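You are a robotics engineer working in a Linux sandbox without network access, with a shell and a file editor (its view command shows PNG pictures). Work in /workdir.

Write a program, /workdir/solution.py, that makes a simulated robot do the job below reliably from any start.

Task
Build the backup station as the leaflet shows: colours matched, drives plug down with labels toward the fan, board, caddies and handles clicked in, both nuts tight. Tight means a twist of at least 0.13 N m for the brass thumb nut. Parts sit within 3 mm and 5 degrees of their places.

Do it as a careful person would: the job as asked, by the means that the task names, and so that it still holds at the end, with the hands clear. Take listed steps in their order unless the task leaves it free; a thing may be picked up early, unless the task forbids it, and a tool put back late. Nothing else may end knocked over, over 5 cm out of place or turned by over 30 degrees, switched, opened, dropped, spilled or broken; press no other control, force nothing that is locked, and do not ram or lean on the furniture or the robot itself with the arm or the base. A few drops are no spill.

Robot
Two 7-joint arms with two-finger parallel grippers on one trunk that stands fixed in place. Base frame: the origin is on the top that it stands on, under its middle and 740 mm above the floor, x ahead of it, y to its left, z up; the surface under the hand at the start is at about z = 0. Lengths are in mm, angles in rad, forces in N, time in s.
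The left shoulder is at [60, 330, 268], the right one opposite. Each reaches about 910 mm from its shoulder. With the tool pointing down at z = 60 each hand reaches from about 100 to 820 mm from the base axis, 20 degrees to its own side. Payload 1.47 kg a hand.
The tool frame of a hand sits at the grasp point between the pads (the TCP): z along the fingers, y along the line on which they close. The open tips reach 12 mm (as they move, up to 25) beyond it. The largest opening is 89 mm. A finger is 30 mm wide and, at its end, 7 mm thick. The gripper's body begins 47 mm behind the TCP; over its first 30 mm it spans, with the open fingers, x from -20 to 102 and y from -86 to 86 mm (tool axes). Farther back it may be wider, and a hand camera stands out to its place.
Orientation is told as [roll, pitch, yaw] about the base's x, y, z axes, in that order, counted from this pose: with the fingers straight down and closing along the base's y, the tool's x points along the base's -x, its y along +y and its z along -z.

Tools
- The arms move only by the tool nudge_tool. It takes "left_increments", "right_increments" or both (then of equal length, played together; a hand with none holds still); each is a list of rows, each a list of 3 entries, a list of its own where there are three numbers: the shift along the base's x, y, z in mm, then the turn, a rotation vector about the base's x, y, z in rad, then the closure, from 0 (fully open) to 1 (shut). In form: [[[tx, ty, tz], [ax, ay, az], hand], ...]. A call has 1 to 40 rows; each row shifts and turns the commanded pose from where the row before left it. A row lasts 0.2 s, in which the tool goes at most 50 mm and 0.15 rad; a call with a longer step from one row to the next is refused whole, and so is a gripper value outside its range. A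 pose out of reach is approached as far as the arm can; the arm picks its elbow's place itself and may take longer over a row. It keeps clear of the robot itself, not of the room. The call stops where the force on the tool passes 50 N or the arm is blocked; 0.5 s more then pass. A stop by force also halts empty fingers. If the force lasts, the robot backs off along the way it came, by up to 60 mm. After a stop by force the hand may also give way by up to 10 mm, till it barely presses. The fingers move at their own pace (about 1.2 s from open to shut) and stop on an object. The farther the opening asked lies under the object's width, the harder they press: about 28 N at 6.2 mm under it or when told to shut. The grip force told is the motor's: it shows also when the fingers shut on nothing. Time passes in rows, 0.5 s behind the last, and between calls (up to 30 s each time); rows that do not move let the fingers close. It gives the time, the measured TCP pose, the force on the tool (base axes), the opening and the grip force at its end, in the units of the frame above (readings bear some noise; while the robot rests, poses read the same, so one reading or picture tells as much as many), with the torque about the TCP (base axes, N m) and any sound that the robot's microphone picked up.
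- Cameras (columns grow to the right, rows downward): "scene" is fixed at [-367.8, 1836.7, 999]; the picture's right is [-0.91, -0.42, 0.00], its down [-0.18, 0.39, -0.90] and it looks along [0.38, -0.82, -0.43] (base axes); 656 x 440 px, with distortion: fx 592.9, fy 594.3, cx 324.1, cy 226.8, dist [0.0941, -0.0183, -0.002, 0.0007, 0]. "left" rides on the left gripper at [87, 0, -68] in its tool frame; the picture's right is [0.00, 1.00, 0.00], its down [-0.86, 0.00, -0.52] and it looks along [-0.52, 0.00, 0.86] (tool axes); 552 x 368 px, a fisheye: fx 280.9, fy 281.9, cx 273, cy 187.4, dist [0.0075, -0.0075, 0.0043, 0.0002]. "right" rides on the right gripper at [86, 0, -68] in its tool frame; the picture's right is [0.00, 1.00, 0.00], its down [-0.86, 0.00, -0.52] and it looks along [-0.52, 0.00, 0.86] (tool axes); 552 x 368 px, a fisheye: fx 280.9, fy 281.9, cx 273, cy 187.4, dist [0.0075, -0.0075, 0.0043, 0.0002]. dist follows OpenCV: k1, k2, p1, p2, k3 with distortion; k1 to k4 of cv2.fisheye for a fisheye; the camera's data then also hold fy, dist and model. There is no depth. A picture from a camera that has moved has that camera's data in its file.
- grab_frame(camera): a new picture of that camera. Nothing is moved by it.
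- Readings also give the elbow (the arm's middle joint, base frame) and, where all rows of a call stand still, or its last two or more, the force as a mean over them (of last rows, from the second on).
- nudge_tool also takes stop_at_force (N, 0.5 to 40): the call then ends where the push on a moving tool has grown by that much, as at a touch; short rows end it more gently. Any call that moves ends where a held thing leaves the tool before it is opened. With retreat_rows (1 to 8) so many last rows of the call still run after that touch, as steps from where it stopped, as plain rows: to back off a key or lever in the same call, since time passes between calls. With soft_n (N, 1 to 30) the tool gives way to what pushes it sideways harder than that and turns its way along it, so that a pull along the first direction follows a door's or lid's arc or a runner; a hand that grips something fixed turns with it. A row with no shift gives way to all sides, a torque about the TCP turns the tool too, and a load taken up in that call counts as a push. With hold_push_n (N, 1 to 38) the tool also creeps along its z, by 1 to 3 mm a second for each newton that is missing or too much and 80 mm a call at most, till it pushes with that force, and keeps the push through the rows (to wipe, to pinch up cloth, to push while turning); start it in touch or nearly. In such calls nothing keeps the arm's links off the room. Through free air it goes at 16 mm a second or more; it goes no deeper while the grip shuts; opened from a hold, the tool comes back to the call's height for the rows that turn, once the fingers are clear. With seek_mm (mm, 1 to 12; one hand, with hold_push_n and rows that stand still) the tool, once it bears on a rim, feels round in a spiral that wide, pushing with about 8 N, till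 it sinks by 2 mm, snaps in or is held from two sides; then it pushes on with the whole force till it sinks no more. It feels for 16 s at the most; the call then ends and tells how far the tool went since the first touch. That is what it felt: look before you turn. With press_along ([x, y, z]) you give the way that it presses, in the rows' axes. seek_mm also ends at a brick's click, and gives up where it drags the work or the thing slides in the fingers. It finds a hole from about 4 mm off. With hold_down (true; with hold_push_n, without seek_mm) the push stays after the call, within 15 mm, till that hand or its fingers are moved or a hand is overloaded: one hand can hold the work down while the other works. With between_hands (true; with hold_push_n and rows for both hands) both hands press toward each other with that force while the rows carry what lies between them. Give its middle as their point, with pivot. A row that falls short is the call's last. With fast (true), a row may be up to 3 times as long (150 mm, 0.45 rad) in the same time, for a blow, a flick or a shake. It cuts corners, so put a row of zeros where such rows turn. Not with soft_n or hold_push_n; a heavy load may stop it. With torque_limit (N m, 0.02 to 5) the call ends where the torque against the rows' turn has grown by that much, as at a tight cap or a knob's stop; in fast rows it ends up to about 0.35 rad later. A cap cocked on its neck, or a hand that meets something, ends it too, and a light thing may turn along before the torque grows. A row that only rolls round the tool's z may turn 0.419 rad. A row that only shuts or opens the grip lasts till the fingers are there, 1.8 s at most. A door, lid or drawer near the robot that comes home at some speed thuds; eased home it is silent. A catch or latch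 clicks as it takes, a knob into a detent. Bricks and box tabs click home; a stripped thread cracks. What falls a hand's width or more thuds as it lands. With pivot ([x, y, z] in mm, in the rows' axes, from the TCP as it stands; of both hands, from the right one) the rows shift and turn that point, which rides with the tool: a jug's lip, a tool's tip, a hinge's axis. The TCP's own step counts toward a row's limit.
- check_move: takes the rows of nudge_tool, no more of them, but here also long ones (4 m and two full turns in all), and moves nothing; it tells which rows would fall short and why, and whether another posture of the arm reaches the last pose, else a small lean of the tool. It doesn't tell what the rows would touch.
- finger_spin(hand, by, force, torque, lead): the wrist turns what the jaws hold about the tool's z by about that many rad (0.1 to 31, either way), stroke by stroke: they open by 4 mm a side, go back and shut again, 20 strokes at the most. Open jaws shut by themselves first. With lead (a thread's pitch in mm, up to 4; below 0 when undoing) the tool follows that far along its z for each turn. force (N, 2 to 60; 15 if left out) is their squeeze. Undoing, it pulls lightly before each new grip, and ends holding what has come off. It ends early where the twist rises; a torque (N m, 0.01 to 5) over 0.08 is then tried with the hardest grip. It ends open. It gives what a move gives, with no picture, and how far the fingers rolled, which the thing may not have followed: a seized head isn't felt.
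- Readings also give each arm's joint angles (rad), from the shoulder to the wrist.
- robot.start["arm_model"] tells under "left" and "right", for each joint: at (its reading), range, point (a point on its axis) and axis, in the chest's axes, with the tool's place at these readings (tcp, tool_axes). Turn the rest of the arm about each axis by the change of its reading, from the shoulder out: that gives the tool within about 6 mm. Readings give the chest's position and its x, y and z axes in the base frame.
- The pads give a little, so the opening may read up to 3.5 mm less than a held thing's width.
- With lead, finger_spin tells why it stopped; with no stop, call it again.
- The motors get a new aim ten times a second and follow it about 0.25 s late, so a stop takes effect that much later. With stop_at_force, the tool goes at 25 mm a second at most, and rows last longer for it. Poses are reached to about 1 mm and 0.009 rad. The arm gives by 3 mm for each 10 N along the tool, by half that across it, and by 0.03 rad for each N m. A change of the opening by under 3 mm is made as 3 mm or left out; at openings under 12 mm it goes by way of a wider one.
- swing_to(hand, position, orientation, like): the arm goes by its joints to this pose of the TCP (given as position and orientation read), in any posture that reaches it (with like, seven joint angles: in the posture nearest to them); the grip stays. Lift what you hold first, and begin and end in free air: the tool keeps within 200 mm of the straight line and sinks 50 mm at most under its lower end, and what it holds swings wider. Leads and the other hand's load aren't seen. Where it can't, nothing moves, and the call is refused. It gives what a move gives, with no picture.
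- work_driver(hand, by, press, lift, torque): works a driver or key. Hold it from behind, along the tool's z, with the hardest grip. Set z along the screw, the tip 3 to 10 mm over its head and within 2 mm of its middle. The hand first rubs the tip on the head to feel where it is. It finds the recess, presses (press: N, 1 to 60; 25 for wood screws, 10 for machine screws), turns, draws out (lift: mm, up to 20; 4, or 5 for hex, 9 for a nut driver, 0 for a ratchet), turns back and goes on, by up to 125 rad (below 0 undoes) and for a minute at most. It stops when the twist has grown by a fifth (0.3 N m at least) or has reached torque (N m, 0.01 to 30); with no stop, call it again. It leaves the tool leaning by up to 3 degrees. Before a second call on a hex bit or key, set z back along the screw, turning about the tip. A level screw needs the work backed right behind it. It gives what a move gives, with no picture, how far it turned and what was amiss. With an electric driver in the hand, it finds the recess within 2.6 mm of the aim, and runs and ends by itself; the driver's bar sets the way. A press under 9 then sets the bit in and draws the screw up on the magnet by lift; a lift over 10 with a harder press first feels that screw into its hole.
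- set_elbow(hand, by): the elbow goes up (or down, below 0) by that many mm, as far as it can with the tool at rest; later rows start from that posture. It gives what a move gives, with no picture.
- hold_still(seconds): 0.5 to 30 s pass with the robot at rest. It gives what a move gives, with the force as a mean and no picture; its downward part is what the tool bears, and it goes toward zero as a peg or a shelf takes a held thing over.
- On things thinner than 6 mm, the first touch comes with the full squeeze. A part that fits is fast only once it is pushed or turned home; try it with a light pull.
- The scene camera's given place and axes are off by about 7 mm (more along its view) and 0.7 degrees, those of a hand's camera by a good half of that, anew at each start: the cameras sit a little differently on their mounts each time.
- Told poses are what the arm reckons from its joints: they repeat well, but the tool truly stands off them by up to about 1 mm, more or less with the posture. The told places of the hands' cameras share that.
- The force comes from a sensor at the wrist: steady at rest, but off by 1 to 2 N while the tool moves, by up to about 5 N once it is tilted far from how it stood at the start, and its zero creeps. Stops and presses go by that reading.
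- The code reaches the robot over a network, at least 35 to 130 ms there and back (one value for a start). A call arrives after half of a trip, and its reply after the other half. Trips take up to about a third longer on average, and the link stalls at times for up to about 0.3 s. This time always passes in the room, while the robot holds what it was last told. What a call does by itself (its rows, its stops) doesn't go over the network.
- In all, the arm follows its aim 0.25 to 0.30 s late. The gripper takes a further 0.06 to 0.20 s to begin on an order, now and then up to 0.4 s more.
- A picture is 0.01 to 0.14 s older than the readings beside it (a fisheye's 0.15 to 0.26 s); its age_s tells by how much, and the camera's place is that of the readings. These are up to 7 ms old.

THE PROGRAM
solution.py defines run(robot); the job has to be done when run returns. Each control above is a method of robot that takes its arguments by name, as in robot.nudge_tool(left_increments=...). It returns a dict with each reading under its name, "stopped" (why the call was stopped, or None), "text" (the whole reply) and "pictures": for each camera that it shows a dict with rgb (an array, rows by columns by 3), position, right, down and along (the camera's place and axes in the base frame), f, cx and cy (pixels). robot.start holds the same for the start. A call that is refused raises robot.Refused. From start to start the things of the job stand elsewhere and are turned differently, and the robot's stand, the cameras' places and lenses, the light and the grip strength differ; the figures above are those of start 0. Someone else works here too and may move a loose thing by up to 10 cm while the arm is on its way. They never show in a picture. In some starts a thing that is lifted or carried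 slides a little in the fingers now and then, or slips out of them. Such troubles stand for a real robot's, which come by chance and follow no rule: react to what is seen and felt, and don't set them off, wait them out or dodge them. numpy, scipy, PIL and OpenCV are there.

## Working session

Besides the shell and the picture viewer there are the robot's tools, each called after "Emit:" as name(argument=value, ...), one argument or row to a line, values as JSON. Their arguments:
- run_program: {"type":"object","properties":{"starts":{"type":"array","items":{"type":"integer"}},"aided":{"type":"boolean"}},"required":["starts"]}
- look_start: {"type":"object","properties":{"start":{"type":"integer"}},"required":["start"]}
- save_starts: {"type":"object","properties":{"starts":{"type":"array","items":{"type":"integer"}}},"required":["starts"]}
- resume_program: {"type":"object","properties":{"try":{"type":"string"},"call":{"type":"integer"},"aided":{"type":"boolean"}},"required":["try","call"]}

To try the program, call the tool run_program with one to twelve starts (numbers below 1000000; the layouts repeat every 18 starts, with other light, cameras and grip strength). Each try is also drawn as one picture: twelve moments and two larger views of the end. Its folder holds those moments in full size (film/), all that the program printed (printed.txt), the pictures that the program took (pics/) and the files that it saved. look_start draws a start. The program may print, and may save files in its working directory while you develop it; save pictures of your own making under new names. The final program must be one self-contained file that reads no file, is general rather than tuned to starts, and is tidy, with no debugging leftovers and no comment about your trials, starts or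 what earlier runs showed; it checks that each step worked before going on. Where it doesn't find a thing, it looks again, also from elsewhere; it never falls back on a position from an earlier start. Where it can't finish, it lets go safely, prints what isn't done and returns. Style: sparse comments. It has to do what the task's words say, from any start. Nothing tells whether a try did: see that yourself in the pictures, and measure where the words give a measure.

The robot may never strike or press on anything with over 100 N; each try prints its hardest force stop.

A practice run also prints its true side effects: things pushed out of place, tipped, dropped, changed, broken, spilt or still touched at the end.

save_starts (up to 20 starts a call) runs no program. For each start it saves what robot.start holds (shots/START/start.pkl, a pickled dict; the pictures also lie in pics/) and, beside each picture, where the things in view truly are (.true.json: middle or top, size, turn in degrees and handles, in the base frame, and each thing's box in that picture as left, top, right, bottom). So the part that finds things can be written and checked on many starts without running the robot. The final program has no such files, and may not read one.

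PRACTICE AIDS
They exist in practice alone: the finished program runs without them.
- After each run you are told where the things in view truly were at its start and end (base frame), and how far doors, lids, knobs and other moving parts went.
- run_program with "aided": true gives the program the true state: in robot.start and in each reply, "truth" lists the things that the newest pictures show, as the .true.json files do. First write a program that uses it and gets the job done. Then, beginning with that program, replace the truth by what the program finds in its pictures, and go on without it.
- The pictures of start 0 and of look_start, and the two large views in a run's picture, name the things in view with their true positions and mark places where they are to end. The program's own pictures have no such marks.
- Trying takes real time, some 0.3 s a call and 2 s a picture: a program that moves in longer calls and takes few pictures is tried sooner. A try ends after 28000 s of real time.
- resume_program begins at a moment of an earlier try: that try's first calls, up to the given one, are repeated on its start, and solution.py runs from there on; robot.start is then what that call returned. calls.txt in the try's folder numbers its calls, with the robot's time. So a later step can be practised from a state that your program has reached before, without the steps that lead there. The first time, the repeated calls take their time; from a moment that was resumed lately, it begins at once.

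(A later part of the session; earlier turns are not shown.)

```bash
cd /workdir/dev; cat src/f_rig.py src/g_bench.py
```

```text
# ---------------------------------------------------------------- moving

CLEAR = 150.0
WIGGLE = (0, 0.013, -0.013, 0.026, -0.026, 0)


class Trouble(Exception):
    """A step did not go as planned."""


class Rig:
    """The two arms, their cameras, and the obstacles that they keep clear of."""

    def __init__(self, robot):
        self.robot, self.last = robot, robot.start
        self.arms = {hand: Arm(robot.start, hand) for hand in HANDS}
        self.closure = {hand: 0.0 for hand in HANDS}
        self.tare = {hand: np.zeros(6) for hand in HANDS}
        self.heard, self.parking, self.refused = "", {}, []
        self.visited = {hand: [] for hand in HANDS}
        self.load = {hand: np.zeros((0, 4)) for hand in HANDS}
        self.mount = {hand: inv(self.tool(hand)) @ picture_pose(robot.start["pictures"][hand]) for hand in HANDS}
        self.obstacles = {"table": block(np.eye(4), -2000, 2000, -2000, 2000, -500, -2),
                          "things": block(np.eye(4), 150, 900, -1100, 1000, 0, 125),
                          "mast": block(np.eye(4), -250, 45, -45, 45, 0, 1200)}

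    def tool(self, hand):
        return reading_pose(self.last, hand)

    def joints(self, hand):
        return np.array(self.last[hand + "_joint angles"], float)

    def opening(self, hand):
        return self.last[hand + "_opening"]

    def force(self, hand):
        return self.last.get(hand + "_mean force", self.last[hand + "_contact_force"]) - self.tare[hand][:3]

    def lever(self, hand, frame):
        """Where in a frame's xy plane the push on the tool acts."""
        force = self.force(hand)
        moment = 1000 * (self.last[hand + "_moment"] - self.tare[hand][3:]) + np.cross(self.tool(hand)[:3, 3] - frame[:3, 3], force)
        return (np.cross(frame[:3, 2], moment) @ frame[:3, :2]) / max(force @ frame[:3, 2], 3)

    def height(self, hand):
        return self.last[hand + "_position"][2]

    def tips(self, hand):
        return self.height(hand) - tip_reach(self.opening(hand))

    def call(self, name, **arguments):
        try:
            self.last = getattr(self.robot, name)(**arguments)
        except self.robot.Refused as refusal:
            raise Trouble(f"{name} was refused: {refusal}") from None
        self.heard += str(self.last.get("heard") or "")
        trace(self, name, arguments)  #D
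        return self.last["stopped"]

    def look(self, hand):
        self.call("hold_still", seconds=0.5)
        picture = self.robot.grab_frame(camera=hand)["pictures"][hand]
        record(self, hand, picture)  #D
        return self.view(hand, picture)

    def view(self, hand, picture):
        return View(picture, hand, self.tool(hand), self.mount[hand], self.opening(hand))

    def tool_balls(self, hand, opening=None):
        return np.vstack([hand_balls(self.opening(hand) if opening is None else opening), self.load[hand]])

    def gaps(self, centres, radii, skip=()):
        """How far each ball stays from the obstacles, beyond a margin that grows with its size."""
        gap = np.full(centres.shape[:-1], 500.0)
        for name, (pose, half) in self.obstacles.items():
            if name not in skip:
                out = abs((centres - pose[:3, 3]) @ pose[:3, :3]) - half
                gap = np.minimum(gap, norm(np.maximum(out, 0)) + np.minimum(out.max(-1), 0))
        return gap - radii - (radii / 11) ** 2

    def room(self, hand, q, tool_balls, skip=(), beside=None):
        """The least spare room of an arm in each posture, with the other arm as it is or in the posture beside."""
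        centres, radii = self.arms[hand].balls(q, tool_balls)
        gap = self.gaps(centres[:, 4:], radii[4:], skip).min(1)
        if hand not in skip:
            own = norm(centres[:, 17:, None] - centres[:, None, :8]) - radii[17:, None] - radii[:8]
            gap = np.minimum(gap, own.min((1, 2)) - 18)
        other = other_hand(hand)
        if other not in skip:
            beside = self.joints(other) if beside is None else beside
            others, sizes = self.arms[other].balls(beside[None], self.tool_balls(other))
            big = sizes > 8
            between = norm(centres[:, :, None] - others[:, None, big]) - radii[:, None] - sizes[big]
            gap = np.minimum(gap, between.min((1, 2)) - 18)
        for arm, posture in self.refused:
            gap[(arm == hand) & (abs(q - posture).max(1) < 0.12)] = -20
        return gap

    def plan(self, hand, path, opening=None, skip=()):
        """The cost and the posture from which a hand best runs along a path of poses, with the other arm parked."""
        arm, beside = self.arms[hand], self.parking.get(other_hand(hand))
        fingers = hand_balls(self.opening(hand) if opening is None else opening)
        first, lean = arm.postures(path[0])
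        cost = 1.5 * lean ** 2 + 0.15 * first[:, 2] ** 2 + 0.1 * first[:, 4] ** 2 + 0.1 * norm(first - self.joints(hand))
        order = [k for k in np.argsort(cost) if arm.slack(first[k]) > 0.1][:24]
        q, first, cost, worry = first[order], first[order], cost[order], np.zeros(len(order))
        for pose in waypoints(path):
            if len(q):
                q = arm.follow(q, pose)
                room, slack = self.room(hand, q, fingers, (*skip, "things"), beside), arm.slack(q)
                centres, radii = arm.balls(q, fingers[:0])
                elbows = self.gaps(centres[:, 4:17], radii[4:17]).min(1)
                worry = np.maximum(worry, np.maximum(1 - elbows / 30, 0) + 2 * np.maximum(0.35 - slack, 0)
                                   + np.maximum(1.1 - q[:, 3], 0))
                good = (room > 0) & (slack > 0.1) & (q[:, 3] > 0.55)
                q, first, cost, worry = q[good], first[good], cost[good], worry[good]
        if not len(q):
            return np.inf, None
        return (cost + worry).min(), first[(cost + worry).argmin()]

    def passable(self, hand, a, b, tight_ends=(True, True)):
        """Whether a run by joints keeps clear; its tight ends may lie nearer to things than its middle."""
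        count = int(abs((b - a) * (1, 1, 1, 1, 0.5, 0.5, 0.3)).max() / 0.05) + 4
        room = self.room(hand, np.linspace(a, b, count), self.tool_balls(hand))
        return bool(room.min() >= min([15, *room[[0, -1]][list(tight_ends)]]) - 2 and room[len(room) // 2] > -2)

    def route(self, hand, goal):
        arm, here = self.arms[hand], self.joints(hand)
        if self.passable(hand, here, goal):
            return [goal]
        stops = self.visited[hand][-25:] + [self.parking[hand]]
        for q, rise in itertools.product(np.linspace(here, goal, 5), (0, 70, 160)):
            options = arm.postures(shift(z=rise) @ arm.tool(q))[0]
            options = options[(arm.slack(options) > 0.08) & (self.room(hand, options, self.tool_balls(hand)) > 18)]
            stops += list(options[np.argsort(norm(options - q))][:7:2])
        stops.sort(key=lambda q: norm(q - here) + norm(q - goal))
        ways = [[here]]
        for way in ways:
            unreached = []
            for q in stops:
                if not self.passable(hand, way[-1], q, (len(way) == 1, False)):
                    unreached.append(q)
                elif self.passable(hand, q, goal, (False, True)):
                    return way[1:] + [q, goal]
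                else:
                    ways.append(way + [q])
            stops = unreached
        note("  no way", hand, here, goal, self.joints(other_hand(hand)))  #D
        raise Trouble(f"the {hand} arm has no free way")

    def swing(self, hand, goal):
        stops = self.route(hand, goal)
        while stops:
            pose, here = self.arms[hand].tool(stops[0]), self.joints(hand)
            angles = Rotation.from_matrix((pose @ TOOL_DOWN)[:3, :3]).as_euler("xyz")
            try:
                stopped = self.call("swing_to", hand=hand, position=pose[:3, 3].tolist(), orientation=angles.tolist(),
                                    like=stops[0].tolist())
            except Trouble:
                note("  refused", hand, here, stops[0], self.joints(other_hand(hand)))  #D
                if abs(stops[0] - here).max() < 0.3:
                    self.refused += [(hand, stops[0]), (hand, goal)]
                    raise
                stops.insert(0, (here + stops[0]) / 2)
                continue
            if stopped:
                raise Trouble(stopped)
            self.visited[hand].append(stops.pop(0))

    def find_parking(self):
        for hand in HANDS:
            x, y, _ = self.arms[hand].shoulder
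            postures = [self.plan(hand, [shift(x + 230, y * out, 360) @ turn(z=PI) @ TOOL_DOWN], skip=[other_hand(hand)])[1]
                        for out in (1.3, 1.1, 0.9, 0.7)]
            self.parking[hand] = next((q for q in postures if q is not None and self.room(
                hand, q[None], self.tool_balls(hand), HANDS)[0] > 15), self.joints(hand))

    def park(self, hand):
        if abs(self.parking[hand] - self.joints(hand)).max() > 0.1:
            self.rise(hand)
            self.swing(hand, self.parking[hand])

    def reach(self, hand, path, skip=()):
        """Brings a hand to the first pose of a path, in a posture fit for the rest of it."""
        posture, other = self.plan(hand, path, skip=skip)[1], other_hand(hand)
        if posture is None:
            raise Trouble(f"the {hand} hand cannot get there")
        way = np.linspace(self.joints(hand), posture, 8)[1:]
        for pose in waypoints(path):
            way = np.vstack([way, self.arms[hand].follow(way[-1:], pose)])
        if other not in skip and self.room(hand, way, self.tool_balls(hand), (*self.obstacles, hand)).min() < 70:
            self.park(other)
        self.swing(hand, posture)

    def nudge(self, hand, steps, **options):
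        rows = [[list(map(float, step[:3])), list(map(float, step[3:])), self.closure[hand]] for step in steps]
        return self.call("nudge_tool", **{hand + "_increments": rows}, **options)

    def move(self, hand, goal, pace=20.0, **options):
        """A straight move; returns why it was stopped, if it was."""
        here = self.tool(hand)
        whole = np.r_[goal[:3, 3] - here[:3, 3], rotvec(goal @ inv(here))]
        count = min(int(max(norm(whole[:3]) / pace, norm(whole[3:]) / 0.1)) + 1, 40)
        return self.nudge(hand, [whole / count] * count, **options)

    def go(self, hand, goal, pace=20.0, **options):
        stopped = self.move(hand, goal, pace, **options)
        if stopped:
            raise Trouble(stopped)

    def rise(self, hand, height=CLEAR, pace=20.0):
        """Straight up until the hand and what it holds are above a height."""
        balls, tool = self.tool_balls(hand), self.tool(hand)
        missing = height - (apply(tool, balls[:, :3])[:, 2] - balls[:, 3]).min()
        if missing > 3:
            self.go(hand, shift(z=missing) @ tool, pace)

    def zero(self, hand):
        self.tare[hand] = np.r_[self.tare[hand][:3] + self.force(hand), self.last[hand + "_moment"]]

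    def sink(self, hand, by, pace, force):
        """Straight down until something is felt; tells whether it was."""
        stopped = by > 0.2 and self.move(hand, shift(z=-by) @ self.tool(hand), pace, stop_at_force=force)
        if stopped and "force" not in stopped:
            raise Trouble(stopped)
        return bool(stopped)

    def bear(self, hand, push):
        """Presses straight down with this force; the arm's own give would also push sideways."""
        step = self.arms[hand].give(self.joints(hand)) @ (self.force(hand) - (0, 0, push))
        count = int(norm(step) / 2.5) + 1
        self.nudge(hand, [np.r_[step / count, 0, 0, 0]] * count + [np.zeros(6)])

    def press(self, hand, push, lowest):
        """Follows what gives way under this force, no farther than to a height of the tips."""
        for _ in range(10):
            if self.force(hand)[2] < 0.85 * push and self.tips(hand) > lowest:
                self.bear(hand, push)

    def lower(self, hand, by, pace, pushes):
        """Down by so much, bearing on what stops the hand and twisting a little; tells whether it got there."""
        goal = self.height(hand) - by
        while self.sink(hand, self.height(hand) - goal, pace, pushes[0]) and self.height(hand) > goal + 1:
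            stuck = self.height(hand)
            for push, yaw in [(push, 0) for push in pushes[1:]] + [(0, yaw) for yaw in np.diff(WIGGLE)]:
                if push:
                    self.bear(hand, push)
                else:
                    self.nudge(hand, [(0, 0, 0, 0, 0, yaw)])
                if self.height(hand) < stuck - 1.5:
                    break
            note("  bore", stuck - goal, self.height(hand) - goal, push, yaw * 1000, self.force(hand))  #D
            if self.height(hand) >= stuck - 1.5:
                return False
            if norm(self.force(hand)) > 2:
                self.bear(hand, 0)
        return True

    def trim(self, hand, goal, point=(0, 0, 0)):
        """Small moves until the tool is square to the goal and a point that rides with it is in place."""
        for left in (3, 2, 1, 0):
            here = self.tool(hand)
            miss, askew = (apply(goal, [point]) - apply(here, [point]))[0], rotvec(goal @ inv(here))
            askew *= (abs(askew) > (0.005, 0.005, 0.0025)) * (left > 0)
            if norm(miss * (1, 1, 0.4)) < 0.35 and not askew.any():
                break
            self.nudge(hand, [np.r_[miss - np.cross(askew, here[:3, :3] @ point), askew]])
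        note("  trim", left, inv(goal) @ self.tool(hand))  #D

    def grip(self, hand, opening):
        self.closure[hand] = float(np.clip(1 - opening / 88.9, 0, 1))
        self.nudge(hand, [np.zeros(6)])
        return self.opening(hand)
# ---------------------------------------------------------------- looking round

def footprint(kind, pose):
    """The spot on the bench under a thing, with y along its width."""
    middle = apply(pose, [(kind.low + kind.high) / 2])[0]
    return shift(*middle[:2]) @ turn(z=np.arctan2(-pose[0, 1], pose[1, 1]))


def above(tool, opening, tips=CLEAR):
    """The tool drawn back along its fingers till their tips are at a height."""
    return tool @ shift(z=(tips - tool[2, 3]) / tool[2, 2] - tip_reach(opening))


class Bench:
    """Looks for the parts and keeps track of the housing."""

    def __init__(self, rig):
        self.rig, self.views, self.emptied, self.housing, self.shape = rig, [], [], None, HOUSING
        for hand in HANDS:
            picture = rig.robot.start["pictures"][hand]
            rig.mount[hand] = mount_from_fingers(rig.view(hand, picture))
            self.views.append(rig.view(hand, picture))
        rig.obstacles.update(find_walls(self.views))
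        rig.find_parking()

    def peer(self, poses, hands=HANDS):
        """A view from whichever of the poses is easiest to take."""
        cost, hand, pose = min(((self.rig.plan(hand, [pose])[0] + apart(pose, self.rig.tool(hand))[0] / 500, hand, pose)
                                for hand in hands for pose in poses), key=lambda option: option[0])
        if cost == np.inf:
            return []
        self.rig.rise(hand)
        self.rig.reach(hand, [pose])
        return [self.rig.look(hand)]

    def survey(self, sweep=0):
        end = -750
        if "side wall" in self.rig.obstacles:
            wall, half = self.rig.obstacles["side wall"]
            face = wall @ shift(x=-half[0] - 150)
            end = max(end, face[1, 3] + (face[0, 3] - 400) * face[0, 0] / face[1, 0])
        columns = np.linspace(end, 450, int((450 - end) / 300) + 2 + sweep)
        rows = ((490, 0.3), (270, 0.1)) if sweep % 2 == 0 else ((620, 0.4), (400, 0.3), (230, 0.3))
        seen = []
        for hand, own in (("left", columns[columns > -60]), ("right", columns[columns <= -60][::-1])):
            for k, y in enumerate(own):
                for x, pitch in rows[::(-1) ** k]:
                    for inward in (0, 40, 80):
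                        views = self.peer([shift(x, y + inward, 330) @ turn(z=PI) @ turn(y=pitch) @ TOOL_DOWN], [hand])
                        if views:
                            seen += views
                            break
        self.views, self.emptied = seen or self.views, []

    def find_housing(self):
        for sweep in range(3):
            self.survey(sweep)
            for merit, pose in sightings(self.views, CASE, count=4)[:1]:
                note("housing", merit, pose)  #D
                if merit > 0.35:
                    self.place_housing(max((pose, pose @ turn(z=PI)), key=lambda way: marks_shown(self.views, way)))
                    self.rig.obstacles.update(find_leaflet(self.views, pose))
                    return
        raise Trouble("the housing was not found")

    def place_housing(self, pose):
        self.housing = pose = shift(*pose[:2, 3]) @ turn(z=heading(pose))
        self.rig.obstacles["housing"] = block(pose, -112, 112, -45, 45, 0, RIM)
        for side in (-1, 1):
            self.rig.obstacles[f"stud {side}"] = block(pose @ shift(side * STUD), -4, 4, -4, 4, RIM, RIM + 35)

    def calibrate(self, hand):
        poses = [self.housing @ turn(z=k * PI / 2) @ shift(15, 0, 230 - k % 2 * 40) @ TOOL_DOWN for k in range(4)]
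        poses.sort(key=lambda pose: heading(pose))
        views = [view for pose in poses for view in self.peer([pose], [hand])]
        if len(views) >= 2:
            mount, housing, share = mount_from_housing(views, self.housing)
            note("calibrate", hand, len(views), share, inv(self.housing) @ housing)  #D
            if share > 0.55:
                self.rig.mount[hand] = mount
                self.place_housing(housing)
                for view in self.views:
                    view.pose = view.tool @ self.rig.mount[view.hand]

    def follow_housing(self, view, blockers=()):
        """Measures the housing anew in a close view."""
        steps = lattice(span(5, 1), span(5, 1), [0], [0], [0], span(0.03, 0.01))
        pose, share = locate([view], self.shape, self.housing, steps, (2, 2, 0.8, 0.002, 0.002, 0.01), blockers=blockers, keep=2)
        note("  housing", share, inv(self.housing) @ pose)  #D
        if share < (0.28 if self.shape is CLOSED else 0.42):
            raise Trouble("the housing is not where it was")
        self.place_housing(pose)
        return pose

    def both_faces(self, kind, pose, hand):
        """Views of a standing part from either side, and its pose with x out of the label or heat sink."""
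        spots = [shift(55, -10) @ turn(z=-PI / 2), shift(55, 10) @ turn(z=PI / 2), shift(-25) @ turn(z=PI)]
        views = []
        for face in (pose, pose @ turn(z=PI)):
            poses = [above(face @ spot @ TOOL_DOWN, 0) for spot in spots]
            views += self.peer(poses[:2], [hand]) or self.peer(poses)
        if len(views) < 2:
            raise Trouble("its faces cannot be seen")
        pose = settle(views, kind, footprint(kind, pose), 8)[0]
        faces = (pose, pose @ turn(z=PI))
        marks = [front_mark(view, kind, face) for view, face in zip(views, faces)]
        note("  front", marks)  #D
        return views, faces[np.argmax(marks)]

    def candidates(self, kind, views, plan=None):
        plan = plan or Plan((430, self.housing[1, 3]), (430, 530 if kind.rests is RACKED else 650), 3)
        found = [(merit, pose) for merit, pose in sightings(views, kind, plan) if merit > 0.2
                 and (abs((inv(self.housing) @ footprint(kind, pose))[:2, 3]) > (112, 45)).any()]
        note("  candidates", [(merit, pose[:2, 3]) for merit, pose in found[:5]])  #D
        if views is self.views:
            found = [(merit, pose) for merit, pose in found if merit > 0.45 * found[0][0]
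                     and all(apart(pose, old)[0] > 20 for old in self.emptied)]
        return [pose for merit, pose in found if merit > 0.7 * found[0][0]]

    def look_round(self, kind, pose, hand):
        """Where a fresh view from high above shows a thing that is not at its old place."""
        spot = shift(*pose[:2, 3])
        views = self.peer([spot @ turn(z=yaw) @ shift(0, 0, 330) @ turn(y=0.3) @ TOOL_DOWN for yaw in span(PI, PI / 4)], [hand])
        return self.candidates(kind, views, Plan(pose[:2, 3], (200, 200), 2.5))[:1] if views else []

    def free_spots(self, kind, hand):
        """Footprints on the bare bench between the arms, the roomiest first."""
        for y in (self.housing[1, 3] / 2 + 220, self.housing[1, 3] / 2 - 60):
            self.views += self.peer([shift(270, y, 330) @ turn(z=PI) @ turn(y=0.1) @ TOOL_DOWN], [hand])
        hits, seen = tint_share(self.views[-2:], "table", BENCH.at(0))
        taken = BENCH.morph((hits < 0.5) | (hits < 0.45 * seen), cv2.MORPH_OPEN, 9)
        room = cv2.distanceTransform(np.uint8(~taken), cv2.DIST_L2, 5) * BENCH.step
        spots = twists(lattice(range(200, 460, 20), range(-300, 320, 20), [0], [0], [0], span(PI, PI / 4)[1:]))
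        spine = apply(spots, lattice([0], span(kind.high[1], kind.high[1] / 3), [0]))[..., :2]
        room = lookup(room, (spine - BENCH.xy[0, 0])[..., ::-1] / BENCH.step).min(1) - kind.patch[0] / 2
        merit = np.minimum(room, 40) - 0.05 * norm(spots[:, :2, 3] - (330, 0))
        found = []
        for k in np.argsort(-merit):
            if room[k] > 12 and len(found) < 16 and all(np.greater(apart(spots[k], spot), (70, 0.5)).any() for spot in found):
                found.append(spots[k])
        return found
```

```bash
cd /workdir/dev; cat src/h_job.py | head -230
```

```text
# ---------------------------------------------------------------- the job

HOUSING_PARTS = ("housing", "stud 1", "stud -1")
FACES, EDGES = (-PI / 2, PI / 2), (0, PI)
LEANS = span(0.7, 0.35)
PITCH, FIRST_TURN, TIGHT = 1.0, 4.8, 0.2


class Grasp:
    """A way to hold a part: the tool's pose on it, the width between the pads, and the opening beforehand.

    One that is not direct only serves to move the part to a better place."""

    def __init__(self, yaw, tips, width, aside=0.0, frame=np.eye(4), lean=0.0, direct=True, cost=0.0):
        self.pose = (frame @ shift(z=tips + 15 * abs(np.sin(lean))) @ turn(z=yaw) @ turn(y=lean)
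                     @ shift(aside, 0, tip_reach(width)) @ TOOL_DOWN)
        self.width, self.opening, self.direct, self.cost = width, min(width + 15, 88.9), direct, cost


class Step:
    """A part, how it is held, and its seat in the housing.

    mouth is the height at which it meets its guides; below the height lowest, the fingers would wedge."""

    def __init__(self, name, kind, hold, seat, lowest, push, mouth=RIM, keyed=False, clicks=False, looks=(CLEAR,)):
        self.name, self.kind, self.lowest, self.push = name, kind, lowest, push
        self.mouth, self.keyed, self.clicks, self.looks = mouth, keyed, clicks, looks
        self.grasps = [Grasp(yaw, *hold[1:]) for yaw in hold[0]]
        if kind.rests is RACKED:
            self.other_grasps = [Grasp(yaw, hold[1] + 7, *hold[2:], cost=4) for yaw in hold[0]]
        else:
            self.other_grasps = [Grasp(yaw, *hold[1:], lean=lean, direct=False) for yaw in hold[0] for lean in LEANS]
        self.seats = [seat @ turn(z=yaw) for yaw in ([0] if keyed else hold[0] if kind is NUT else EDGES)]


def leaflet_steps():
    steps = [Step("board", BOARD, (FACES, 84, 10, 16), shift(-80.5, 0, 10), 101.5, 44, keyed=True, clicks=True),
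             Step("dust filter", FILTER, (FACES, 81, 6, 16), shift(83, 0, 10), 101.5, 13),
             Step("fan", FAN, (FACES, 63, 15), shift(60, 0, 24.5), 102, 13)]
    steps += [Step(f"{colour} caddy", CADDIES[colour], (FACES, 65, 15), shift(u, 0, 10), 97 if colour == "blue" else 85, 44,
                   clicks=True) for colour, u in BAYS.items()]
    steps += [Step(f"drive in the {colour} caddy", DRIVE, (EDGES, 82, 70), shift(u, 0, 14), 104.5, 25, 102, keyed=True)
              for colour, u in BAYS.items()]
    steps += [Step(f"{colour} handle", HANDLES[colour], (FACES, 8, 15), shift(u, 0, 103), 116, 44, 114, clicks=True,
                   looks=(CLEAR, 55)) for colour, u in BAYS.items()]
    steps += [Step("lid", LID, (FACES, 27, 14, -18), shift(z=RIM) @ turn(z=PI / 2), RIM, 13, RIM + 13, looks=(230,))]
    return steps + [Step(f"nut at the {end} end", NUT, (np.arange(8) * PI / 4, 1.5, 17.5), shift(u, 0, RIM + 25.5), RIM, 0,
                         RIM + 35, looks=(CLEAR, 40)) for end, u in (("board", -STUD), ("fan", STUD))]


def upright(pose):
    return pose[2, 2] > 0.7


def bench_grasps(kind, pose):
    """Grasps for a part that lies on the bench: by its ends, and for a handle also across its bar."""
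    frame = inv(pose) @ footprint(kind, pose)
    grasps = [Grasp(yaw, 2, 2 * kind.high[1], aside, frame, cost=abs(aside) / 5) for yaw in EDGES for aside in (0, -10, 10)]
    grasps += [Grasp(yaw, 2, 2 * kind.high[1], 0, frame, lean, False) for yaw in EDGES for lean in LEANS]
    if kind.shape is HANDLE_SHAPE:
        x, _, z = apply(inv(frame), [(0, 0, 15.5)])[0]
        width = 15 if abs(pose[2, 2]) > 0.7 else 7
        grasps += [Grasp(yaw, max(z - 8, 1.5), width, 0, frame @ shift(x), lean, False) for yaw in FACES for lean in LEANS]
    return grasps


class Held:
    """A part in a hand, its pose in the tool's frame, and where it came from."""

    def __init__(self, hand, kind, grasp, seen, origin):
        self.hand, self.kind, self.width, self.origin = hand, kind, grasp.width, origin
        self.taken = inv(grasp.pose)
        # The pads centre and square the part; only its place between them stays as it was.
        self.taken = twist(offset(seen @ grasp.pose) * (1, 0, 1, 0, 1, 0)) @ self.taken
        self.pose, self.direct = self.taken, grasp.direct

    def balls(self):
        centres = apply(self.pose, cells(self.kind.low, self.kind.high, 20))
        return np.c_[centres, np.full(len(centres), 10)]


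class Job:
    def __init__(self, robot):
        self.rig = Rig(robot)
        self.bench = Bench(self.rig)
        self.missed, self.held, self.last_seen, self.placed_by = [], None, None, None

    def seat_path(self, kind, grasp_pose, seat):
        """From beside the housing, where the part shows against the bench, to its seat."""
        home, across = self.bench.housing @ seat, self.bench.housing[:3, 1]
        over, aside = shift(z=CLEAR + 5 - home[2, 3]) @ home @ grasp_pose, 125 if kind is LID else 0 if kind is NUT else 90
        path = [shift(*(-aside * np.sign(across[0]) * across)) @ over, over, home @ grasp_pose]
        return path + [path[-1] @ turn(z=roll) for roll in (FIRST_TURN / 2, FIRST_TURN) if kind is NUT]

    def best_seat(self, step, hand, grasp_pose, width):
        costs = [self.rig.plan(hand, self.seat_path(step.kind, grasp_pose, seat), width, HOUSING_PARTS)[0] for seat in step.seats]
        return min(costs), step.seats[np.argmin(costs)]

    def onward_cost(self, step, pose, hand, grasp):
        """The cost of bringing a part so taken to its seat, by the other hand if it is lying."""
        if upright(pose):
            return self.best_seat(step, hand, grasp.pose, grasp.width)[0]
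        if grasp.pose[2, 0] > 0.5:
            return np.inf
        return min(self.best_seat(step, other_hand(hand), way.pose, way.width)[0] for way in step.grasps)

    def choose(self, step, pose, views=()):
        """The easiest hand and grasp for a part, if there is any."""
        ranked = []
        for grasp in step.grasps + step.other_grasps if upright(pose) else bench_grasps(step.kind, pose):
            tool = pose @ grasp.pose
            cost = grasp.cost + 6 * (1 + tool[2, 2]) + 12 * (not grasp.direct)
            cost += sum(4 + 4 * (apart(tool, old)[0] < 5) for old in self.missed if abs(tool[:3, 1] @ old[:3, 1]) > 0.95)
            if step.kind.high[2] < 30:
                cost += 150 * crowding(views, tool, grasp.opening)
            ranked.append((cost, grasp))
        least, choice = np.inf, None
        for (base, grasp), hand in itertools.product(sorted(ranked, key=lambda option: option[0]), HANDS):
            if base + 1 > least:
                break
            hover = above(pose @ grasp.pose, grasp.opening, step.looks[0])
            cost = base + self.rig.plan(hand, [hover, pose @ grasp.pose], grasp.opening, ["table"])[0]
            cost += np.minimum(apart(hover, above(self.rig.tool(hand), grasp.opening, step.looks[0])), (100, 1)) @ (0.003, 0.3)
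            if cost < least and grasp.direct:
                cost += self.onward_cost(step, pose, hand, grasp)
            if cost < least:
                least, choice = cost, (hand, grasp)
        note("  choice", least, choice and (choice[0], choice[1].direct, choice[1].cost))  #D
        return choice

    def confirm(self, step, pose):
        """Brings a hand over a part; gives the choice of grasp, and the pose that the hand's camera shows, if any."""
        rig, kind, views = self.rig, step.kind, []
        for _ in range(5):
            choice, informed = self.choose(step, pose, views), bool(views)
            if not choice:
                break
            hand, grasp = choice
            if not views and (step.keyed or len(kind.rests) > 1 and upright(pose)):
                views, pose = self.bench.both_faces(kind, pose, hand)
                continue
            rig.rise(hand)
            rig.grip(hand, grasp.opening)
            rig.reach(hand, [above(pose @ grasp.pose, grasp.opening, step.looks[0]), pose @ grasp.pose], ["table"])
            for tips in step.looks:
                if tips < step.looks[0]:
                    rig.go(hand, above(pose @ grasp.pose, grasp.opening, tips))
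                views.append(rig.look(hand))
                found, there = examine(views, kind, pose)
                if not there:
                    return choice, None
                found = min((found @ turn(z=yaw) for yaw in EDGES), key=lambda way: apart(pose, way)[1])
                change, pose = apart(pose, found), found
                crowded = kind.high[2] < 30 and crowding(views, pose @ grasp.pose, grasp.opening) > 0.015
                if change[0] > 6 or change[1] > 0.15 or crowded and not informed:
                    break
            else:
                return choice, pose
        return choice, None

    def approach(self, step):
        bench = self.bench
        for sweep in range(3):
            if sweep:
                bench.survey(sweep)
            for old in [self.last_seen] * (self.last_seen is not None) + bench.candidates(step.kind, bench.views)[:3]:
                choice, pose = self.confirm(step, old)
                if choice and pose is None:
                    for moved in bench.look_round(step.kind, old, choice[0]):
                        choice, pose = self.confirm(step, moved)
                self.last_seen = pose
                if pose is not None:
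                    bench.emptied += [old, pose]
                    return choice, pose
        raise Trouble("it was not found within reach")

    def take(self, hand, kind, grasp, pose, origin):
        if abs(self.rig.grip(hand, 0) - grasp.width) > 3.5:
            note("  missed", self.rig.opening(hand))  #D
            self.rig.grip(hand, grasp.opening)
            raise Trouble("the fingers missed it")
        self.held = Held(hand, kind, grasp, inv(self.rig.tool(hand)) @ pose, origin)
        self.rig.load[hand] = self.held.balls()
        note("  taken", self.rig.last["t"], self.rig.opening(hand), self.held.taken @ grasp.pose)  #D

    def let_go(self, held, spare):
        self.rig.grip(held.hand, self.rig.opening(held.hand) + spare)
        self.rig.load[held.hand] = np.zeros((0, 4))
        if held is self.held:
            self.held = None

    def fetch(self, step):
        rig, kind = self.rig, step.kind
        (hand, grasp), pose = self.approach(step)
        target = pose @ grasp.pose
        top = apply(pose, lattice(*zip(kind.low, kind.high)))[:, 2].max()
        self.missed.append(target)
        rig.go(hand, above(target, grasp.opening, top + 8 + 15 * abs(target[2, 0])))
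        rig.go(hand, target, 4, stop_at_force=5)
        rig.trim(hand, target)
        self.take(hand, kind, grasp, pose, pose)
        self.missed = []
        if kind.rests is RACKED:
            rig.obstacles[f"rack of the {step.name}"] = block(footprint(kind, pose), *RACK.boxes.ravel())
            rig.go(hand, shift(z=25) @ rig.tool(hand), 6)
        elif not grasp.direct:
            rig.go(hand, above(rig.tool(hand), grasp.width))
        rig.rise(hand)

    def put_down(self, pose):
        """Sets the held part on the bench or in its rack."""
        rig, held, hand = self.rig, self.held, self.held.hand
        target = pose @ inv(held.pose)
        rig.reach(hand, [shift(z=CLEAR) @ target, target], ["table"])
        rig.go(hand, shift(z=35) @ target)
        rig.zero(hand)
        rig.sink(hand, 38, 3, 3)
        if rig.height(hand) > target[2, 3] + 12:
            raise Trouble("something is in the way where it was to be put down")
        self.last_seen = shift(z=target[2, 3] - rig.height(hand)) @ rig.tool(hand) @ held.pose
        self.let_go(held, 12)
        rig.rise(hand)

    def relocate(self, step):
        """Moves the held part to a free place from which it can be taken in a better way."""
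        held = self.held
        rest = inv(footprint(held.kind, held.origin)) @ held.origin
        for spot in self.bench.free_spots(held.kind, other_hand(held.hand)):
            target = spot @ rest @ inv(held.pose)
            if self.rig.plan(held.hand, [shift(z=CLEAR) @ target, target], skip=["table"])[0] < np.inf:
```

```bash
cd /workdir/dev; cat src/h_job.py | tail -n +231; cat hook_log.py hook_a.py; cat rs st lg state.py data.py ed.py
```

```text
                choice = self.choose(step, spot @ rest)
                if choice and choice[1].direct:
                    note("  relocate", spot)  #D
                    return self.put_down(spot @ rest)
        raise Trouble("there is no free place to turn it round")

    def hand_over(self, step):
        """Passes a part that was picked up lying to the other hand, which takes it by its top."""
        rig, held, options = self.rig, self.held, []
        giver, taker = held.hand, other_hand(held.hand)
        toward = np.sign(rig.arms[taker].shoulder[1]) * PI / 2
        for yaw, flip in itertools.product((-0.5, 0, 0.5), EDGES):
            pose = shift(320, 0, 270) @ turn(z=toward + yaw) @ turn(y=PI / 4 * (1 + max(held.pose[2, 2], 0))) @ turn(z=flip)
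            if (pose @ inv(held.pose))[2, 2] < 0.2:
                cost = rig.plan(giver, [pose @ inv(held.pose)])[0]
                for grasp in step.grasps:
                    path = [pose @ grasp.pose @ shift(z=-80), pose @ grasp.pose]
                    options.append((cost + rig.plan(taker, path, grasp.opening, [giver])[0], pose, grasp, path))
        _, pose, grasp, path = min(options, key=lambda option: option[0])
        rig.rise(taker)
        rig.reach(giver, [pose @ inv(held.pose)])
        rig.grip(taker, grasp.opening)
        rig.reach(taker, path, skip=[giver])
        expected, views = rig.tool(giver) @ held.pose, []
        for back in (35, 0):
            views.append(rig.look(taker))
            steps = lattice(span(6, 1), span(3, 1), span(6, 2), [0], [0], [0])
            pose, share = locate(views, held.kind.shape, expected, steps, (1.5, 1.5, 1.5, 0.008, 0.03, 0.008), 3)
            note("  offered", share, inv(expected) @ pose)  #D
            rig.go(taker, pose @ grasp.pose @ shift(z=-back), 12, **({} if back else {"stop_at_force": 6}))
        self.take(taker, held.kind, grasp, pose, None)
        self.let_go(held, 20)
        rig.go(taker, rig.tool(taker) @ shift(z=-80))

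    def foot(self):
        return (self.rig.tool(self.held.hand) @ self.held.pose)[2, 3]

    def feed(self, part, depth):
        """Lowers the held part from a pose until its foot is at a depth, feeling for the way in."""
        rig, held, hand = self.rig, self.held, self.held.hand
        length = held.pose[2, 3] - PADS[2, 3]
        tall = length > 50
        offsets = lattice(span(3.4, 1.7), span(12.5, 2.5) if tall else span(3.4, 1.7))
        doubt = norm(offsets * (1.6 if tall else 1.1, 1))
        for _ in range(20):
            aside, doubt[doubt.argmin()] = offsets[doubt.argmin()], np.inf
            # A foot that is far off has swung there about the pads.
            lean = tall * (aside - np.clip(aside, -1.7, 1.7)) / length
            goal = part @ shift(*aside) @ turn(lean[1], -lean[0]) @ inv(held.pose)
            rig.go(hand, goal, 10)
            rig.trim(hand, goal, held.pose[:3, 3])
            rig.zero(hand)
            if rig.lower(hand, self.foot() - depth, 1.5, (3, 6, 9)):
                return
            corner = rig.lever(hand, rig.tool(hand) @ held.pose)[1]
            note("  stuck", aside, self.foot(), corner)  #D
            if tall and abs(corner) > 20:
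                doubt += 3 * ((offsets[:, 1] - aside[1]) * corner >= 0)
            rig.bear(hand, 0)
            rig.go(hand, shift(z=4) @ rig.tool(hand), 10)
            part = shift(z=self.foot() - part[2, 3]) @ part
        raise Trouble("it does not go in")

    def line_up(self, step):
        """Carries the held part to just above its seat, and gives the seat's pose as seen on the way."""
        rig, held, hand, kind = self.rig, self.held, self.held.hand, self.held.kind
        seat = self.best_seat(step, hand, inv(held.pose), held.width)[1]
        rig.reach(hand, self.seat_path(kind, inv(held.pose), seat), skip=HOUSING_PARTS)
        views = []
        for height in (None, CLEAR, step.mouth + 14):
            if height:
                rig.go(hand, shift(z=height - seat[2, 3]) @ self.bench.housing @ seat @ inv(held.pose), 12)
            views.append(rig.look(hand))
            kept, slid = (pose_in_hand(views, kind, guess) for guess in (held.taken, slide_in_hand(views, kind, held.taken)))
            held.pose, share = slid if slid[1] > kept[1] + 0.03 else kept
            note("  in hand", share, inv(PADS) @ held.pose @ inv(held.taken) @ PADS)  #D
            if (height is None) == (kind is LID):
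                self.bench.follow_housing(views[-1], [(kind.shape, rig.tool(hand) @ held.pose)])
        return self.bench.housing @ seat

    def insert(self, step):
        rig, held, hand = self.rig, self.held, self.held.hand
        home = self.line_up(step)
        floor, mouth = home[2, 3], home[2, 3] + step.mouth - step.seats[0][2, 3]
        if held.kind is NUT:
            self.start_thread(home)
            self.tighten(home)
            return
        self.feed(shift(z=mouth + 10 - floor) @ home, max(mouth - 12, self.foot() - rig.tips(hand) + step.lowest))
        note("  fed", inv(home) @ rig.tool(hand) @ held.pose)  #D
        rest = min(rig.tips(hand) - step.lowest, self.foot() - floor - 1)
        rig.lower(hand, rest, 5 if rest > 20 else 2, (6, 9, 13))
        note("  down", inv(home) @ rig.tool(hand) @ held.pose, rig.force(hand))  #D
        if norm(rig.force(hand)) > 2:
            rig.bear(hand, 0)
        if self.foot() > floor + max(0.55 * (mouth - floor), 9):
            raise Trouble("it jams on the way in")
        self.let_go(held, 4)
        self.placed_by = hand
        rig.go(hand, shift(z=25) @ rig.tool(hand), 5, stop_at_force=4)
        rig.rise(hand)

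    def start_thread(self, home):
        """Sets the held nut on its stud and turns it, until a light pull shows that the thread has caught."""
        rig, held, hand = self.rig, self.held, self.held.hand
        goal = shift(z=13) @ home @ inv(held.pose)
        for _ in range(3):
            rig.go(hand, goal, 10)
            rig.trim(hand, goal, held.pose[:3, 3])
            rig.zero(hand)
            rig.sink(hand, 8, 1, 2)
            note("  touch", inv(home) @ rig.tool(hand) @ held.pose)  #D
            rig.nudge(hand, [np.zeros(6)] * 2, hold_push_n=5, seek_mm=4)
            note("  seek", inv(home) @ rig.tool(hand) @ held.pose, rig.force(hand))  #D
            rig.bear(hand, 4)
            note("  centred", inv(home) @ rig.tool(hand) @ held.pose, rig.force(hand))  #D
            roll = np.r_[0, 0, 0, rig.tool(hand)[:3, 2] * FIRST_TURN / 16]
            rig.nudge(hand, [roll - (0, 0, PITCH * FIRST_TURN / 32 / PI, 0, 0, 0)] * 16, torque_limit=0.12)
            note("  rolled", inv(home) @ rig.tool(hand) @ held.pose, rig.force(hand), rig.joints(hand))  #D
            rig.bear(hand, -4)
            note("  pulled", inv(home) @ rig.tool(hand) @ held.pose, rig.force(hand))  #D
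            if rig.force(hand)[2] < -2:
                rig.bear(hand, 0)
                return
            rig.go(hand, shift(z=4) @ rig.tool(hand))
            rig.nudge(hand, [-roll] * 16)
        raise Trouble("its thread does not catch")

    def tighten(self, home):
        rig, held, hand = self.rig, self.held, self.held.hand
        for _ in range(5):
            stopped = rig.call("finger_spin", hand=hand, by=25, lead=PITCH, torque=TIGHT) or ""
            note("  spin", inv(home) @ rig.tool(hand) @ held.pose, rig.force(hand), stopped)  #D
            if stopped:
                break
        gap = self.foot() - home[2, 3]
        self.let_go(held, 5)
        rig.rise(hand)
        rig.look(hand)  #D
        if "torque" not in stopped or gap > 2:
            raise Trouble("it did not come tight on the lid")

    def press_home(self, step, hand):
        """Presses on a part with shut fingers and checks by touch that it stands at its right height."""
        rig, kind = self.rig, step.kind
        home = self.bench.housing @ step.seats[0]
        top = home[2, 3] + (79.5 if kind.shape is CADDY_SHAPE else kind.high[2])
        tools = [home @ turn(z=yaw) @ TOOL_DOWN for yaw in (FACES if kind is FAN else EDGES)]
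        paths = [[above(tool, 0), above(tool, 0, top)] for tool in tools]
        path = min(paths, key=lambda path: rig.plan(hand, path, 0, HOUSING_PARTS)[0])
        rig.grip(hand, 0)
        rig.reach(hand, path, skip=HOUSING_PARTS)
        rig.look(hand)  #D
        rig.zero(hand)
        if not rig.sink(hand, rig.tips(hand) - top - 6, 5, 3):
            rig.sink(hand, 12, 1.5, 3)
        note("  touch", rig.tips(hand) - top)  #D
        for push in (13, 25, 35, 44):
            if push <= step.push and (push < 30 or rig.tips(hand) < top + 5) and "snap" not in rig.heard:
                rig.press(hand, push, top - 4)
                note("  push", push, rig.force(hand), rig.tips(hand) - top)  #D
        rig.bear(hand, 3)
        proud = rig.tips(hand) - top
        note("  proud", proud, rig.force(hand), rig.heard)  #D
        rig.rise(hand)
        if abs(proud) > 3 or step.clicks and "snap" not in rig.heard:
            raise Trouble("it does not go home")

    def recover(self):
        """Brings the hands back into free air after a trouble, and notes whether the part is still held."""
        rig, held = self.rig, self.held
        rig.call("hold_still", seconds=1.5)
        if held and abs(rig.opening(held.hand) - held.width) > 3.5:
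            note("  lost", rig.last["t"], rig.opening(held.hand), rig.tool(held.hand) @ held.pose)  #D
            self.held = None
        for hand in HANDS:
            if not self.held or self.held.hand != hand:
                rig.load[hand] = np.zeros((0, 4))
            rig.rise(hand, pace=8)
            rig.look(hand)  #D

    def attempt(self, step):
        for _ in range(3):
            if not (self.held or self.placed_by):
                self.fetch(step)
            if self.held and not self.held.direct:
                self.relocate(step)
        if self.held:
            if self.held.pose[2, 2] > -0.7:
                self.hand_over(step)
            self.rig.heard = ""
            self.insert(step)
        elif not self.placed_by:
            raise Trouble("it cannot be taken in a way that leads to its seat")
        if step.push:
            self.press_home(step, self.placed_by)
        if step.kind is LID:
            self.bench.shape = CLOSED

    def install(self, step):
        note("==", step.name)  #D
        self.missed, self.last_seen, self.placed_by, self.rig.refused = [], None, None, []
        for _ in range(5):
            try:
                return self.attempt(step)
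            except Trouble as trouble:
                print(f"{step.name}: {trouble}; trying again")
                note("  TROUBLE", str(trouble)[:200])  #D
                self.recover()
        self.attempt(step)
import pickle, os, re, json, traceback
LOG={'n':0,'rig':None}
def fmt(x):
    if isinstance(x,np.ndarray) and x.shape==(4,4): o=offset(x); return '<%.1f %.1f %.1f|%.0f %.0f %.0f>'%(*o[:3],*(o[3:]*1000))
    if isinstance(x,(np.ndarray,list,tuple)): return '['+' '.join(fmt(y) for y in x)+']'
    if isinstance(x,(float,np.floating)): return '%.2f'%x if abs(x)<10 else '%.1f'%x
    return str(x)
def note(*a):
    r=LOG['rig']; s='%4.0f c%d p%d '%(r.last['t'] if r else 0,LOG.get('c',0),LOG['n']-1)+' '.join(fmt(x) for x in a)
    open('log.txt','a').write(s+'\n')
def record(rig,hand,picture):
    p=dict(picture); p['rgb']=cv2.imencode('.png',np.asarray(p['rgb'],np.uint8))[1]
    with open('views.pkl','ab') as f: pickle.dump((hand,p,rig.tool(hand),rig.mount[hand],rig.opening(hand),LOG.get('extra',lambda:None)()),f)
    LOG['n']+=1; LOG['c']=LOG.get('c',0)+1
def trace(rig,name,a):
    LOG['rig']=rig; LOG['c']=LOG.get('c',0)+1; l=rig.last
    x={k:v for k,v in l.items() if not k.startswith(('left_','right_','chest')) and k not in('t','text','truth','pictures','arm_model','stops so far','head pan, tilt') and 'allow' not in k and 'in row' not in k and v}
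    if 'stopped' in x: x['stopped']=x['stopped'].split('):')[-1].split(';')[0][:70]
    if 'as much as' in x.get('stopped',''): del x['stopped']
    if x: note('    !',name,x)
def run(robot):
    k0,k1=0,99
    if RESUME:
        d,k0,k1=RESUME; d='/workdir/runs/'+d; job=Job.__new__(Job); job.rig=r=Rig.__new__(Rig); job.bench=b=Bench.__new__(Bench)
        rd,vs,b.housing,b.emptied,c=pickle.load(open(d+'/state%d.pkl'%k0,'rb')); r.__dict__.update(rd); r.robot=robot; r.last=robot.start; LOG['c']=c
        r.arms={h:Arm(rd['start'],h) for h in HANDS}; b.rig=r; job.held=None; b.shape=CLOSED if k0>15 else HOUSING; b.views=[]
        for x in vs: v=View.__new__(View); v.__dict__.update(x); v.rgb=v.rgb.astype(np.float32); v.free=v.free.astype(np.float32); v.hsv=cv2.cvtColor(v.rgb,cv2.COLOR_RGB2HSV); b.views.append(v)
    else:
        job=Job(robot); b=job.bench; job.rig.start={k:robot.start[k] for k in ('arm_model','chest position')}
    LOG['extra']=lambda:(b.housing,job.held and (job.held.taken,job.held.pose))
    try:
        if not RESUME:
            b.find_housing()
            for h in ('left','right'): b.calibrate(h)
        for k,s in list(enumerate(leaflet_steps()))[k0:k1+1]:
            vs=[dict(v.__dict__,rgb=v.rgb.astype(np.float16),free=v.free>0,hsv=0,masks={}) for v in b.views]
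            pickle.dump(({k:v for k,v in job.rig.__dict__.items() if k not in ('robot','arms','last')},vs,b.housing,b.emptied,LOG['c']),open('state%d.pkl'%k,'wb'))
            job.install(s)
        note('ALL DONE')
    except Exception: note('FAILED',traceback.format_exc()[-700:])
RESUME=None
#!/bin/bash
# rs RUN first last [more hooks]: build for a resume, print the call number
r=$1; a=$2; b=$3; shift 3; ./mk hook_log.py hook_a.py "$@"; echo "RESUME=('$r',$a,$b)" >> ../solution.py; ./lg ../runs/$r | grep ' == ' | grep -F "== $(./py -c "from sol import *;print(leaflet_steps()[$a].name)")"
#!/bin/bash
# st RUN 'step regex' : log lines of these steps
./lg ../runs/$1* | awk -v p="$2" '/ == /{on=($0~p)} on' | cut -c1-${3:-150}
#!/bin/bash
grep -E '^ *[0-9]+ c' $1/log.txt | sed -E "s/\"(right|left) joints allow[^]]*\],? ?//; s/'stops so far': '[^']*',? ?//; s/'stopped': \"stopped in row[^\"]*\",? ?//" | grep -v '{}$' | sed -E 's/^ *[0-9]+ //; s/ +/ /g; s/(\.[0-9])0/\1/g'
from data import *
class Bot: pass
def job_at(run,k):
    """offline Job as it stood at the beginning of step k (arms parked)"""
    d=glob.glob('/workdir/runs/'+run)[0]; job=Job.__new__(Job); job.rig=r=Rig.__new__(Rig); job.bench=b=Bench.__new__(Bench)
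    rd,vs,b.housing,b.emptied,c=pickle.load(open(d+'/state%d.pkl'%k,'rb'))[:5]; r.__dict__.update(rd)
    r.arms={h:Arm(rd['start'],h) for h in HANDS}; b.rig=r; job.held=None; job.missed=[]; b.shape=CLOSED if k>15 else HOUSING; b.views=[]
    for x in vs: v=View.__new__(View); v.__dict__.update(x); v.rgb=v.rgb.astype(np.float32); v.free=v.free.astype(np.float32); v.hsv=cv2.cvtColor(v.rgb,cv2.COLOR_RGB2HSV); b.views.append(v)
    r.last={}
    for h in HANDS: setq(r,h,r.parking[h]); r.last[h+'_opening']=30
    return job
def setq(r,h,q):
    T=r.arms[h].tool(np.array(q,float)); r.last[h+'_joint angles']=q; r.last[h+'_position']=T[:3,3]; r.last[h+'_orientation']=Rotation.from_matrix((T@TOOL_DOWN)[:3,:3]).as_euler('xyz')
exec(open('hook_log.py').read().split('def note')[0])
sol.note=lambda *a:print(*map(fmt,a))
import lib,pickle,time,json,glob
from lib import save,grid,up
from sol import *
import sol
STARTS=[0,3,7,9,12,13,16,17]
def truth(i):
    o={}
    for c in ('scene','left','right'):
        t=json.load(open(f'/workdir/shots/{i%18}/pics/000_{c}.true.json'))
        for x in (t if isinstance(t,list) else t['things']): o[x['name'],tuple(x['centre'])]=x
    return list(o.values())
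def tpose(x,z=0): return shift(*x['centre'][:2],z)@turn(z=np.radians(x['yaw']))
def get(i,n): return [x for x in truth(i) if x['name']==n]
def load(i,cal=True):
    S=pickle.load(open(f'/workdir/runs/007_start{i}/shots.pkl','rb')); M={}; H=tpose(get(i,'backup station housing')[0]); info={}
    def mk(s,m):
        v=View(s[2],s[1],reading_pose(s[3],s[1]),m,s[3][s[1]+'_opening']); v.tag=s[0]; v.hand=s[1]; return v
    for s in S[:2]:
        h=s[1]; M[h]=mount_from_fingers(mk(s,inv(reading_pose(s[3],h))@picture_pose(s[2])))
        vs=[mk(x,M[h]) for x in S if x[:2]==('cal',h)]
        if vs and cal: m,hh,sh=mount_from_housing(vs,H); info[h]=(M[h],m,hh,sh,H); M[h]=m
    return [mk(s,M[s[1]]) for s in S],info
def img(v,g=0.75): return (255*np.clip(v.rgb if hasattr(v,'rgb') else v,0,1)**g).astype(np.uint8)
def draw(v,items,k=3,crop=True,pad=15,size=None,g=0.6,box=None):
    im=up(img(v,g),k); al=[]
    for n,it in enumerate(items):
        uv=(it[0].visible(v,*it[1:])[1]+.5)*k-.5; al.append(uv)
        for u in uv.round().astype(int): im[u[1]:u[1]+2,u[0]:u[0]+2]=[(255,0,255),(0,255,255),(255,128,0)][n%3]
    if box is not None: im=im[box[1]*k:box[3]*k,box[0]*k:box[2]*k]
    elif crop and len(al[0]):
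        al=al[0] if crop==1 else np.vstack(al); a=np.maximum(al.min(0)-pad*k,0).astype(int); b=(al.max(0)+pad*k).astype(int); im=im[a[1]:b[1],a[0]:b[0]]
    if size: f=size/max(im.shape); im=cv2.resize(im,None,fx=f,fy=f,interpolation=cv2.INTER_AREA)
    return np.ascontiguousarray(im)
def mv(m): return np.r_[m[:3,3],lib.logm(m[:3,:3]@lib.CAMR.T)*1000]
def off(p): return (offset(p)*[1,1,1,1e3,1e3,1e3]).round(1)
PAL=dict(table=(0,70,70),dark=(60,0,60),white=(255,255,255),wood=(160,90,20),red=(255,0,0),yellow=(255,255,0),green=(0,255,0),blue=(60,60,255))
def classes(v):
    o=np.full(v.rgb.shape,120,np.uint8)*(v.free[...,None]>0)
    for k,c in PAL.items(): o[v.mask(k)>0]=c
    return o.astype(np.uint8)
def load8(run='008_start0',i=0):
    M={h:x[1] for h,x in load(i)[1].items()}; V=[]
    for f in sorted(glob.glob(f'/workdir/runs/{run}/shot???.pkl')):
        s=pickle.load(open(f,'rb')); v=View(s[2],s[1],reading_pose(s[3],s[1]),M[s[1]],s[3][s[1]+'_opening']); v.tag=s[0]; v.hand=s[1]; v.last=s[3]; v.truth=s[4]; V.append(v)
    return V
def plane(v,pose,axes,r0,r1,res=0.2,g=0.55,gridstep=10):
    a=np.arange(*r0,res); b=np.arange(*r1,res)[::-1]; P=np.zeros((len(b),len(a),3)); P[...,axes[0]]=a[None]; P[...,axes[1]]=b[:,None]
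    im=img(lookup(v.rgb,v.project(apply(pose,P)),cv2.INTER_CUBIC),g)
    for k in np.nonzero(abs((a+res/2)%gridstep)<res*.99)[0]: im[::4,k]=[255,0,255] if abs(a[k])>1 else [255,255,0]
    for k in np.nonzero(abs((b+res/2)%gridstep)<res*.99)[0]: im[k,::4]=[255,0,255] if abs(b[k])>1 else [255,255,0]
    return im
class Run:
    def __init__(s,run):
        s.raw=[]; f=open(glob.glob(f'/workdir/runs/{run}')[0]+'/views.pkl','rb')
        while 1:
            try: s.raw.append(pickle.load(f))
            except EOFError: break
    def __getitem__(s,k):
        h,p,T,M,o,x=s.raw[k]; p=dict(p); p['rgb']=cv2.imdecode(p['rgb'],1); v=View(p,h,T,M,o); v.extra=x; return v
import re
def inhand(run):
    """(step name, [view numbers]) of in-hand looks"""
    out=[]
    for l in open(glob.glob(f'/workdir/runs/{run}')[0]+'/log.txt'):
        if ' == ' in l: out.append((l.split('== ')[1].strip(),[]))
        if ' in hand ' in l: out[-1][1].append(int(re.search(r' p(\d+) ',l)[1]))
    return [o for o in out if o[1]]
STEPS={s.name:s for s in leaflet_steps()}
def hcat(ims):
    h=max(i.shape[0] for i in ims); return np.hstack([np.pad(i,((0,h-i.shape[0]),(0,2),(0,0))) for i in ims])
import re
def sub(f,a,b,n=1):
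    p='/workdir/dev/src/'+f; s=open(p).read(); assert s.count(a)>=1,('missing',a); assert n==0 or s.count(a)==n,('count',s.count(a),a); open(p,'w').write(s.replace(a,b))
def put(f,name,text):
    """replace def/class `name` (any indent) by text"""
    p='/workdir/dev/src/'+f; s=open(p).read(); m=list(re.finditer(r'^( *)(def|class) '+name+r'\b',s,re.M)); assert len(m)==1,(name,len(m)); m=m[0]; ind=len(m[1])
    e=re.compile(r'\n+(?= {0,%d}[^ \n])'%ind).search(s,m.end()); e=e.start() if e else len(s.rstrip())
    open(p,'w').write(s[:m.start()]+text.strip('\n')+s[e:] if text.strip() else s[:m.start()]+s[e:].lstrip('\n'))
```

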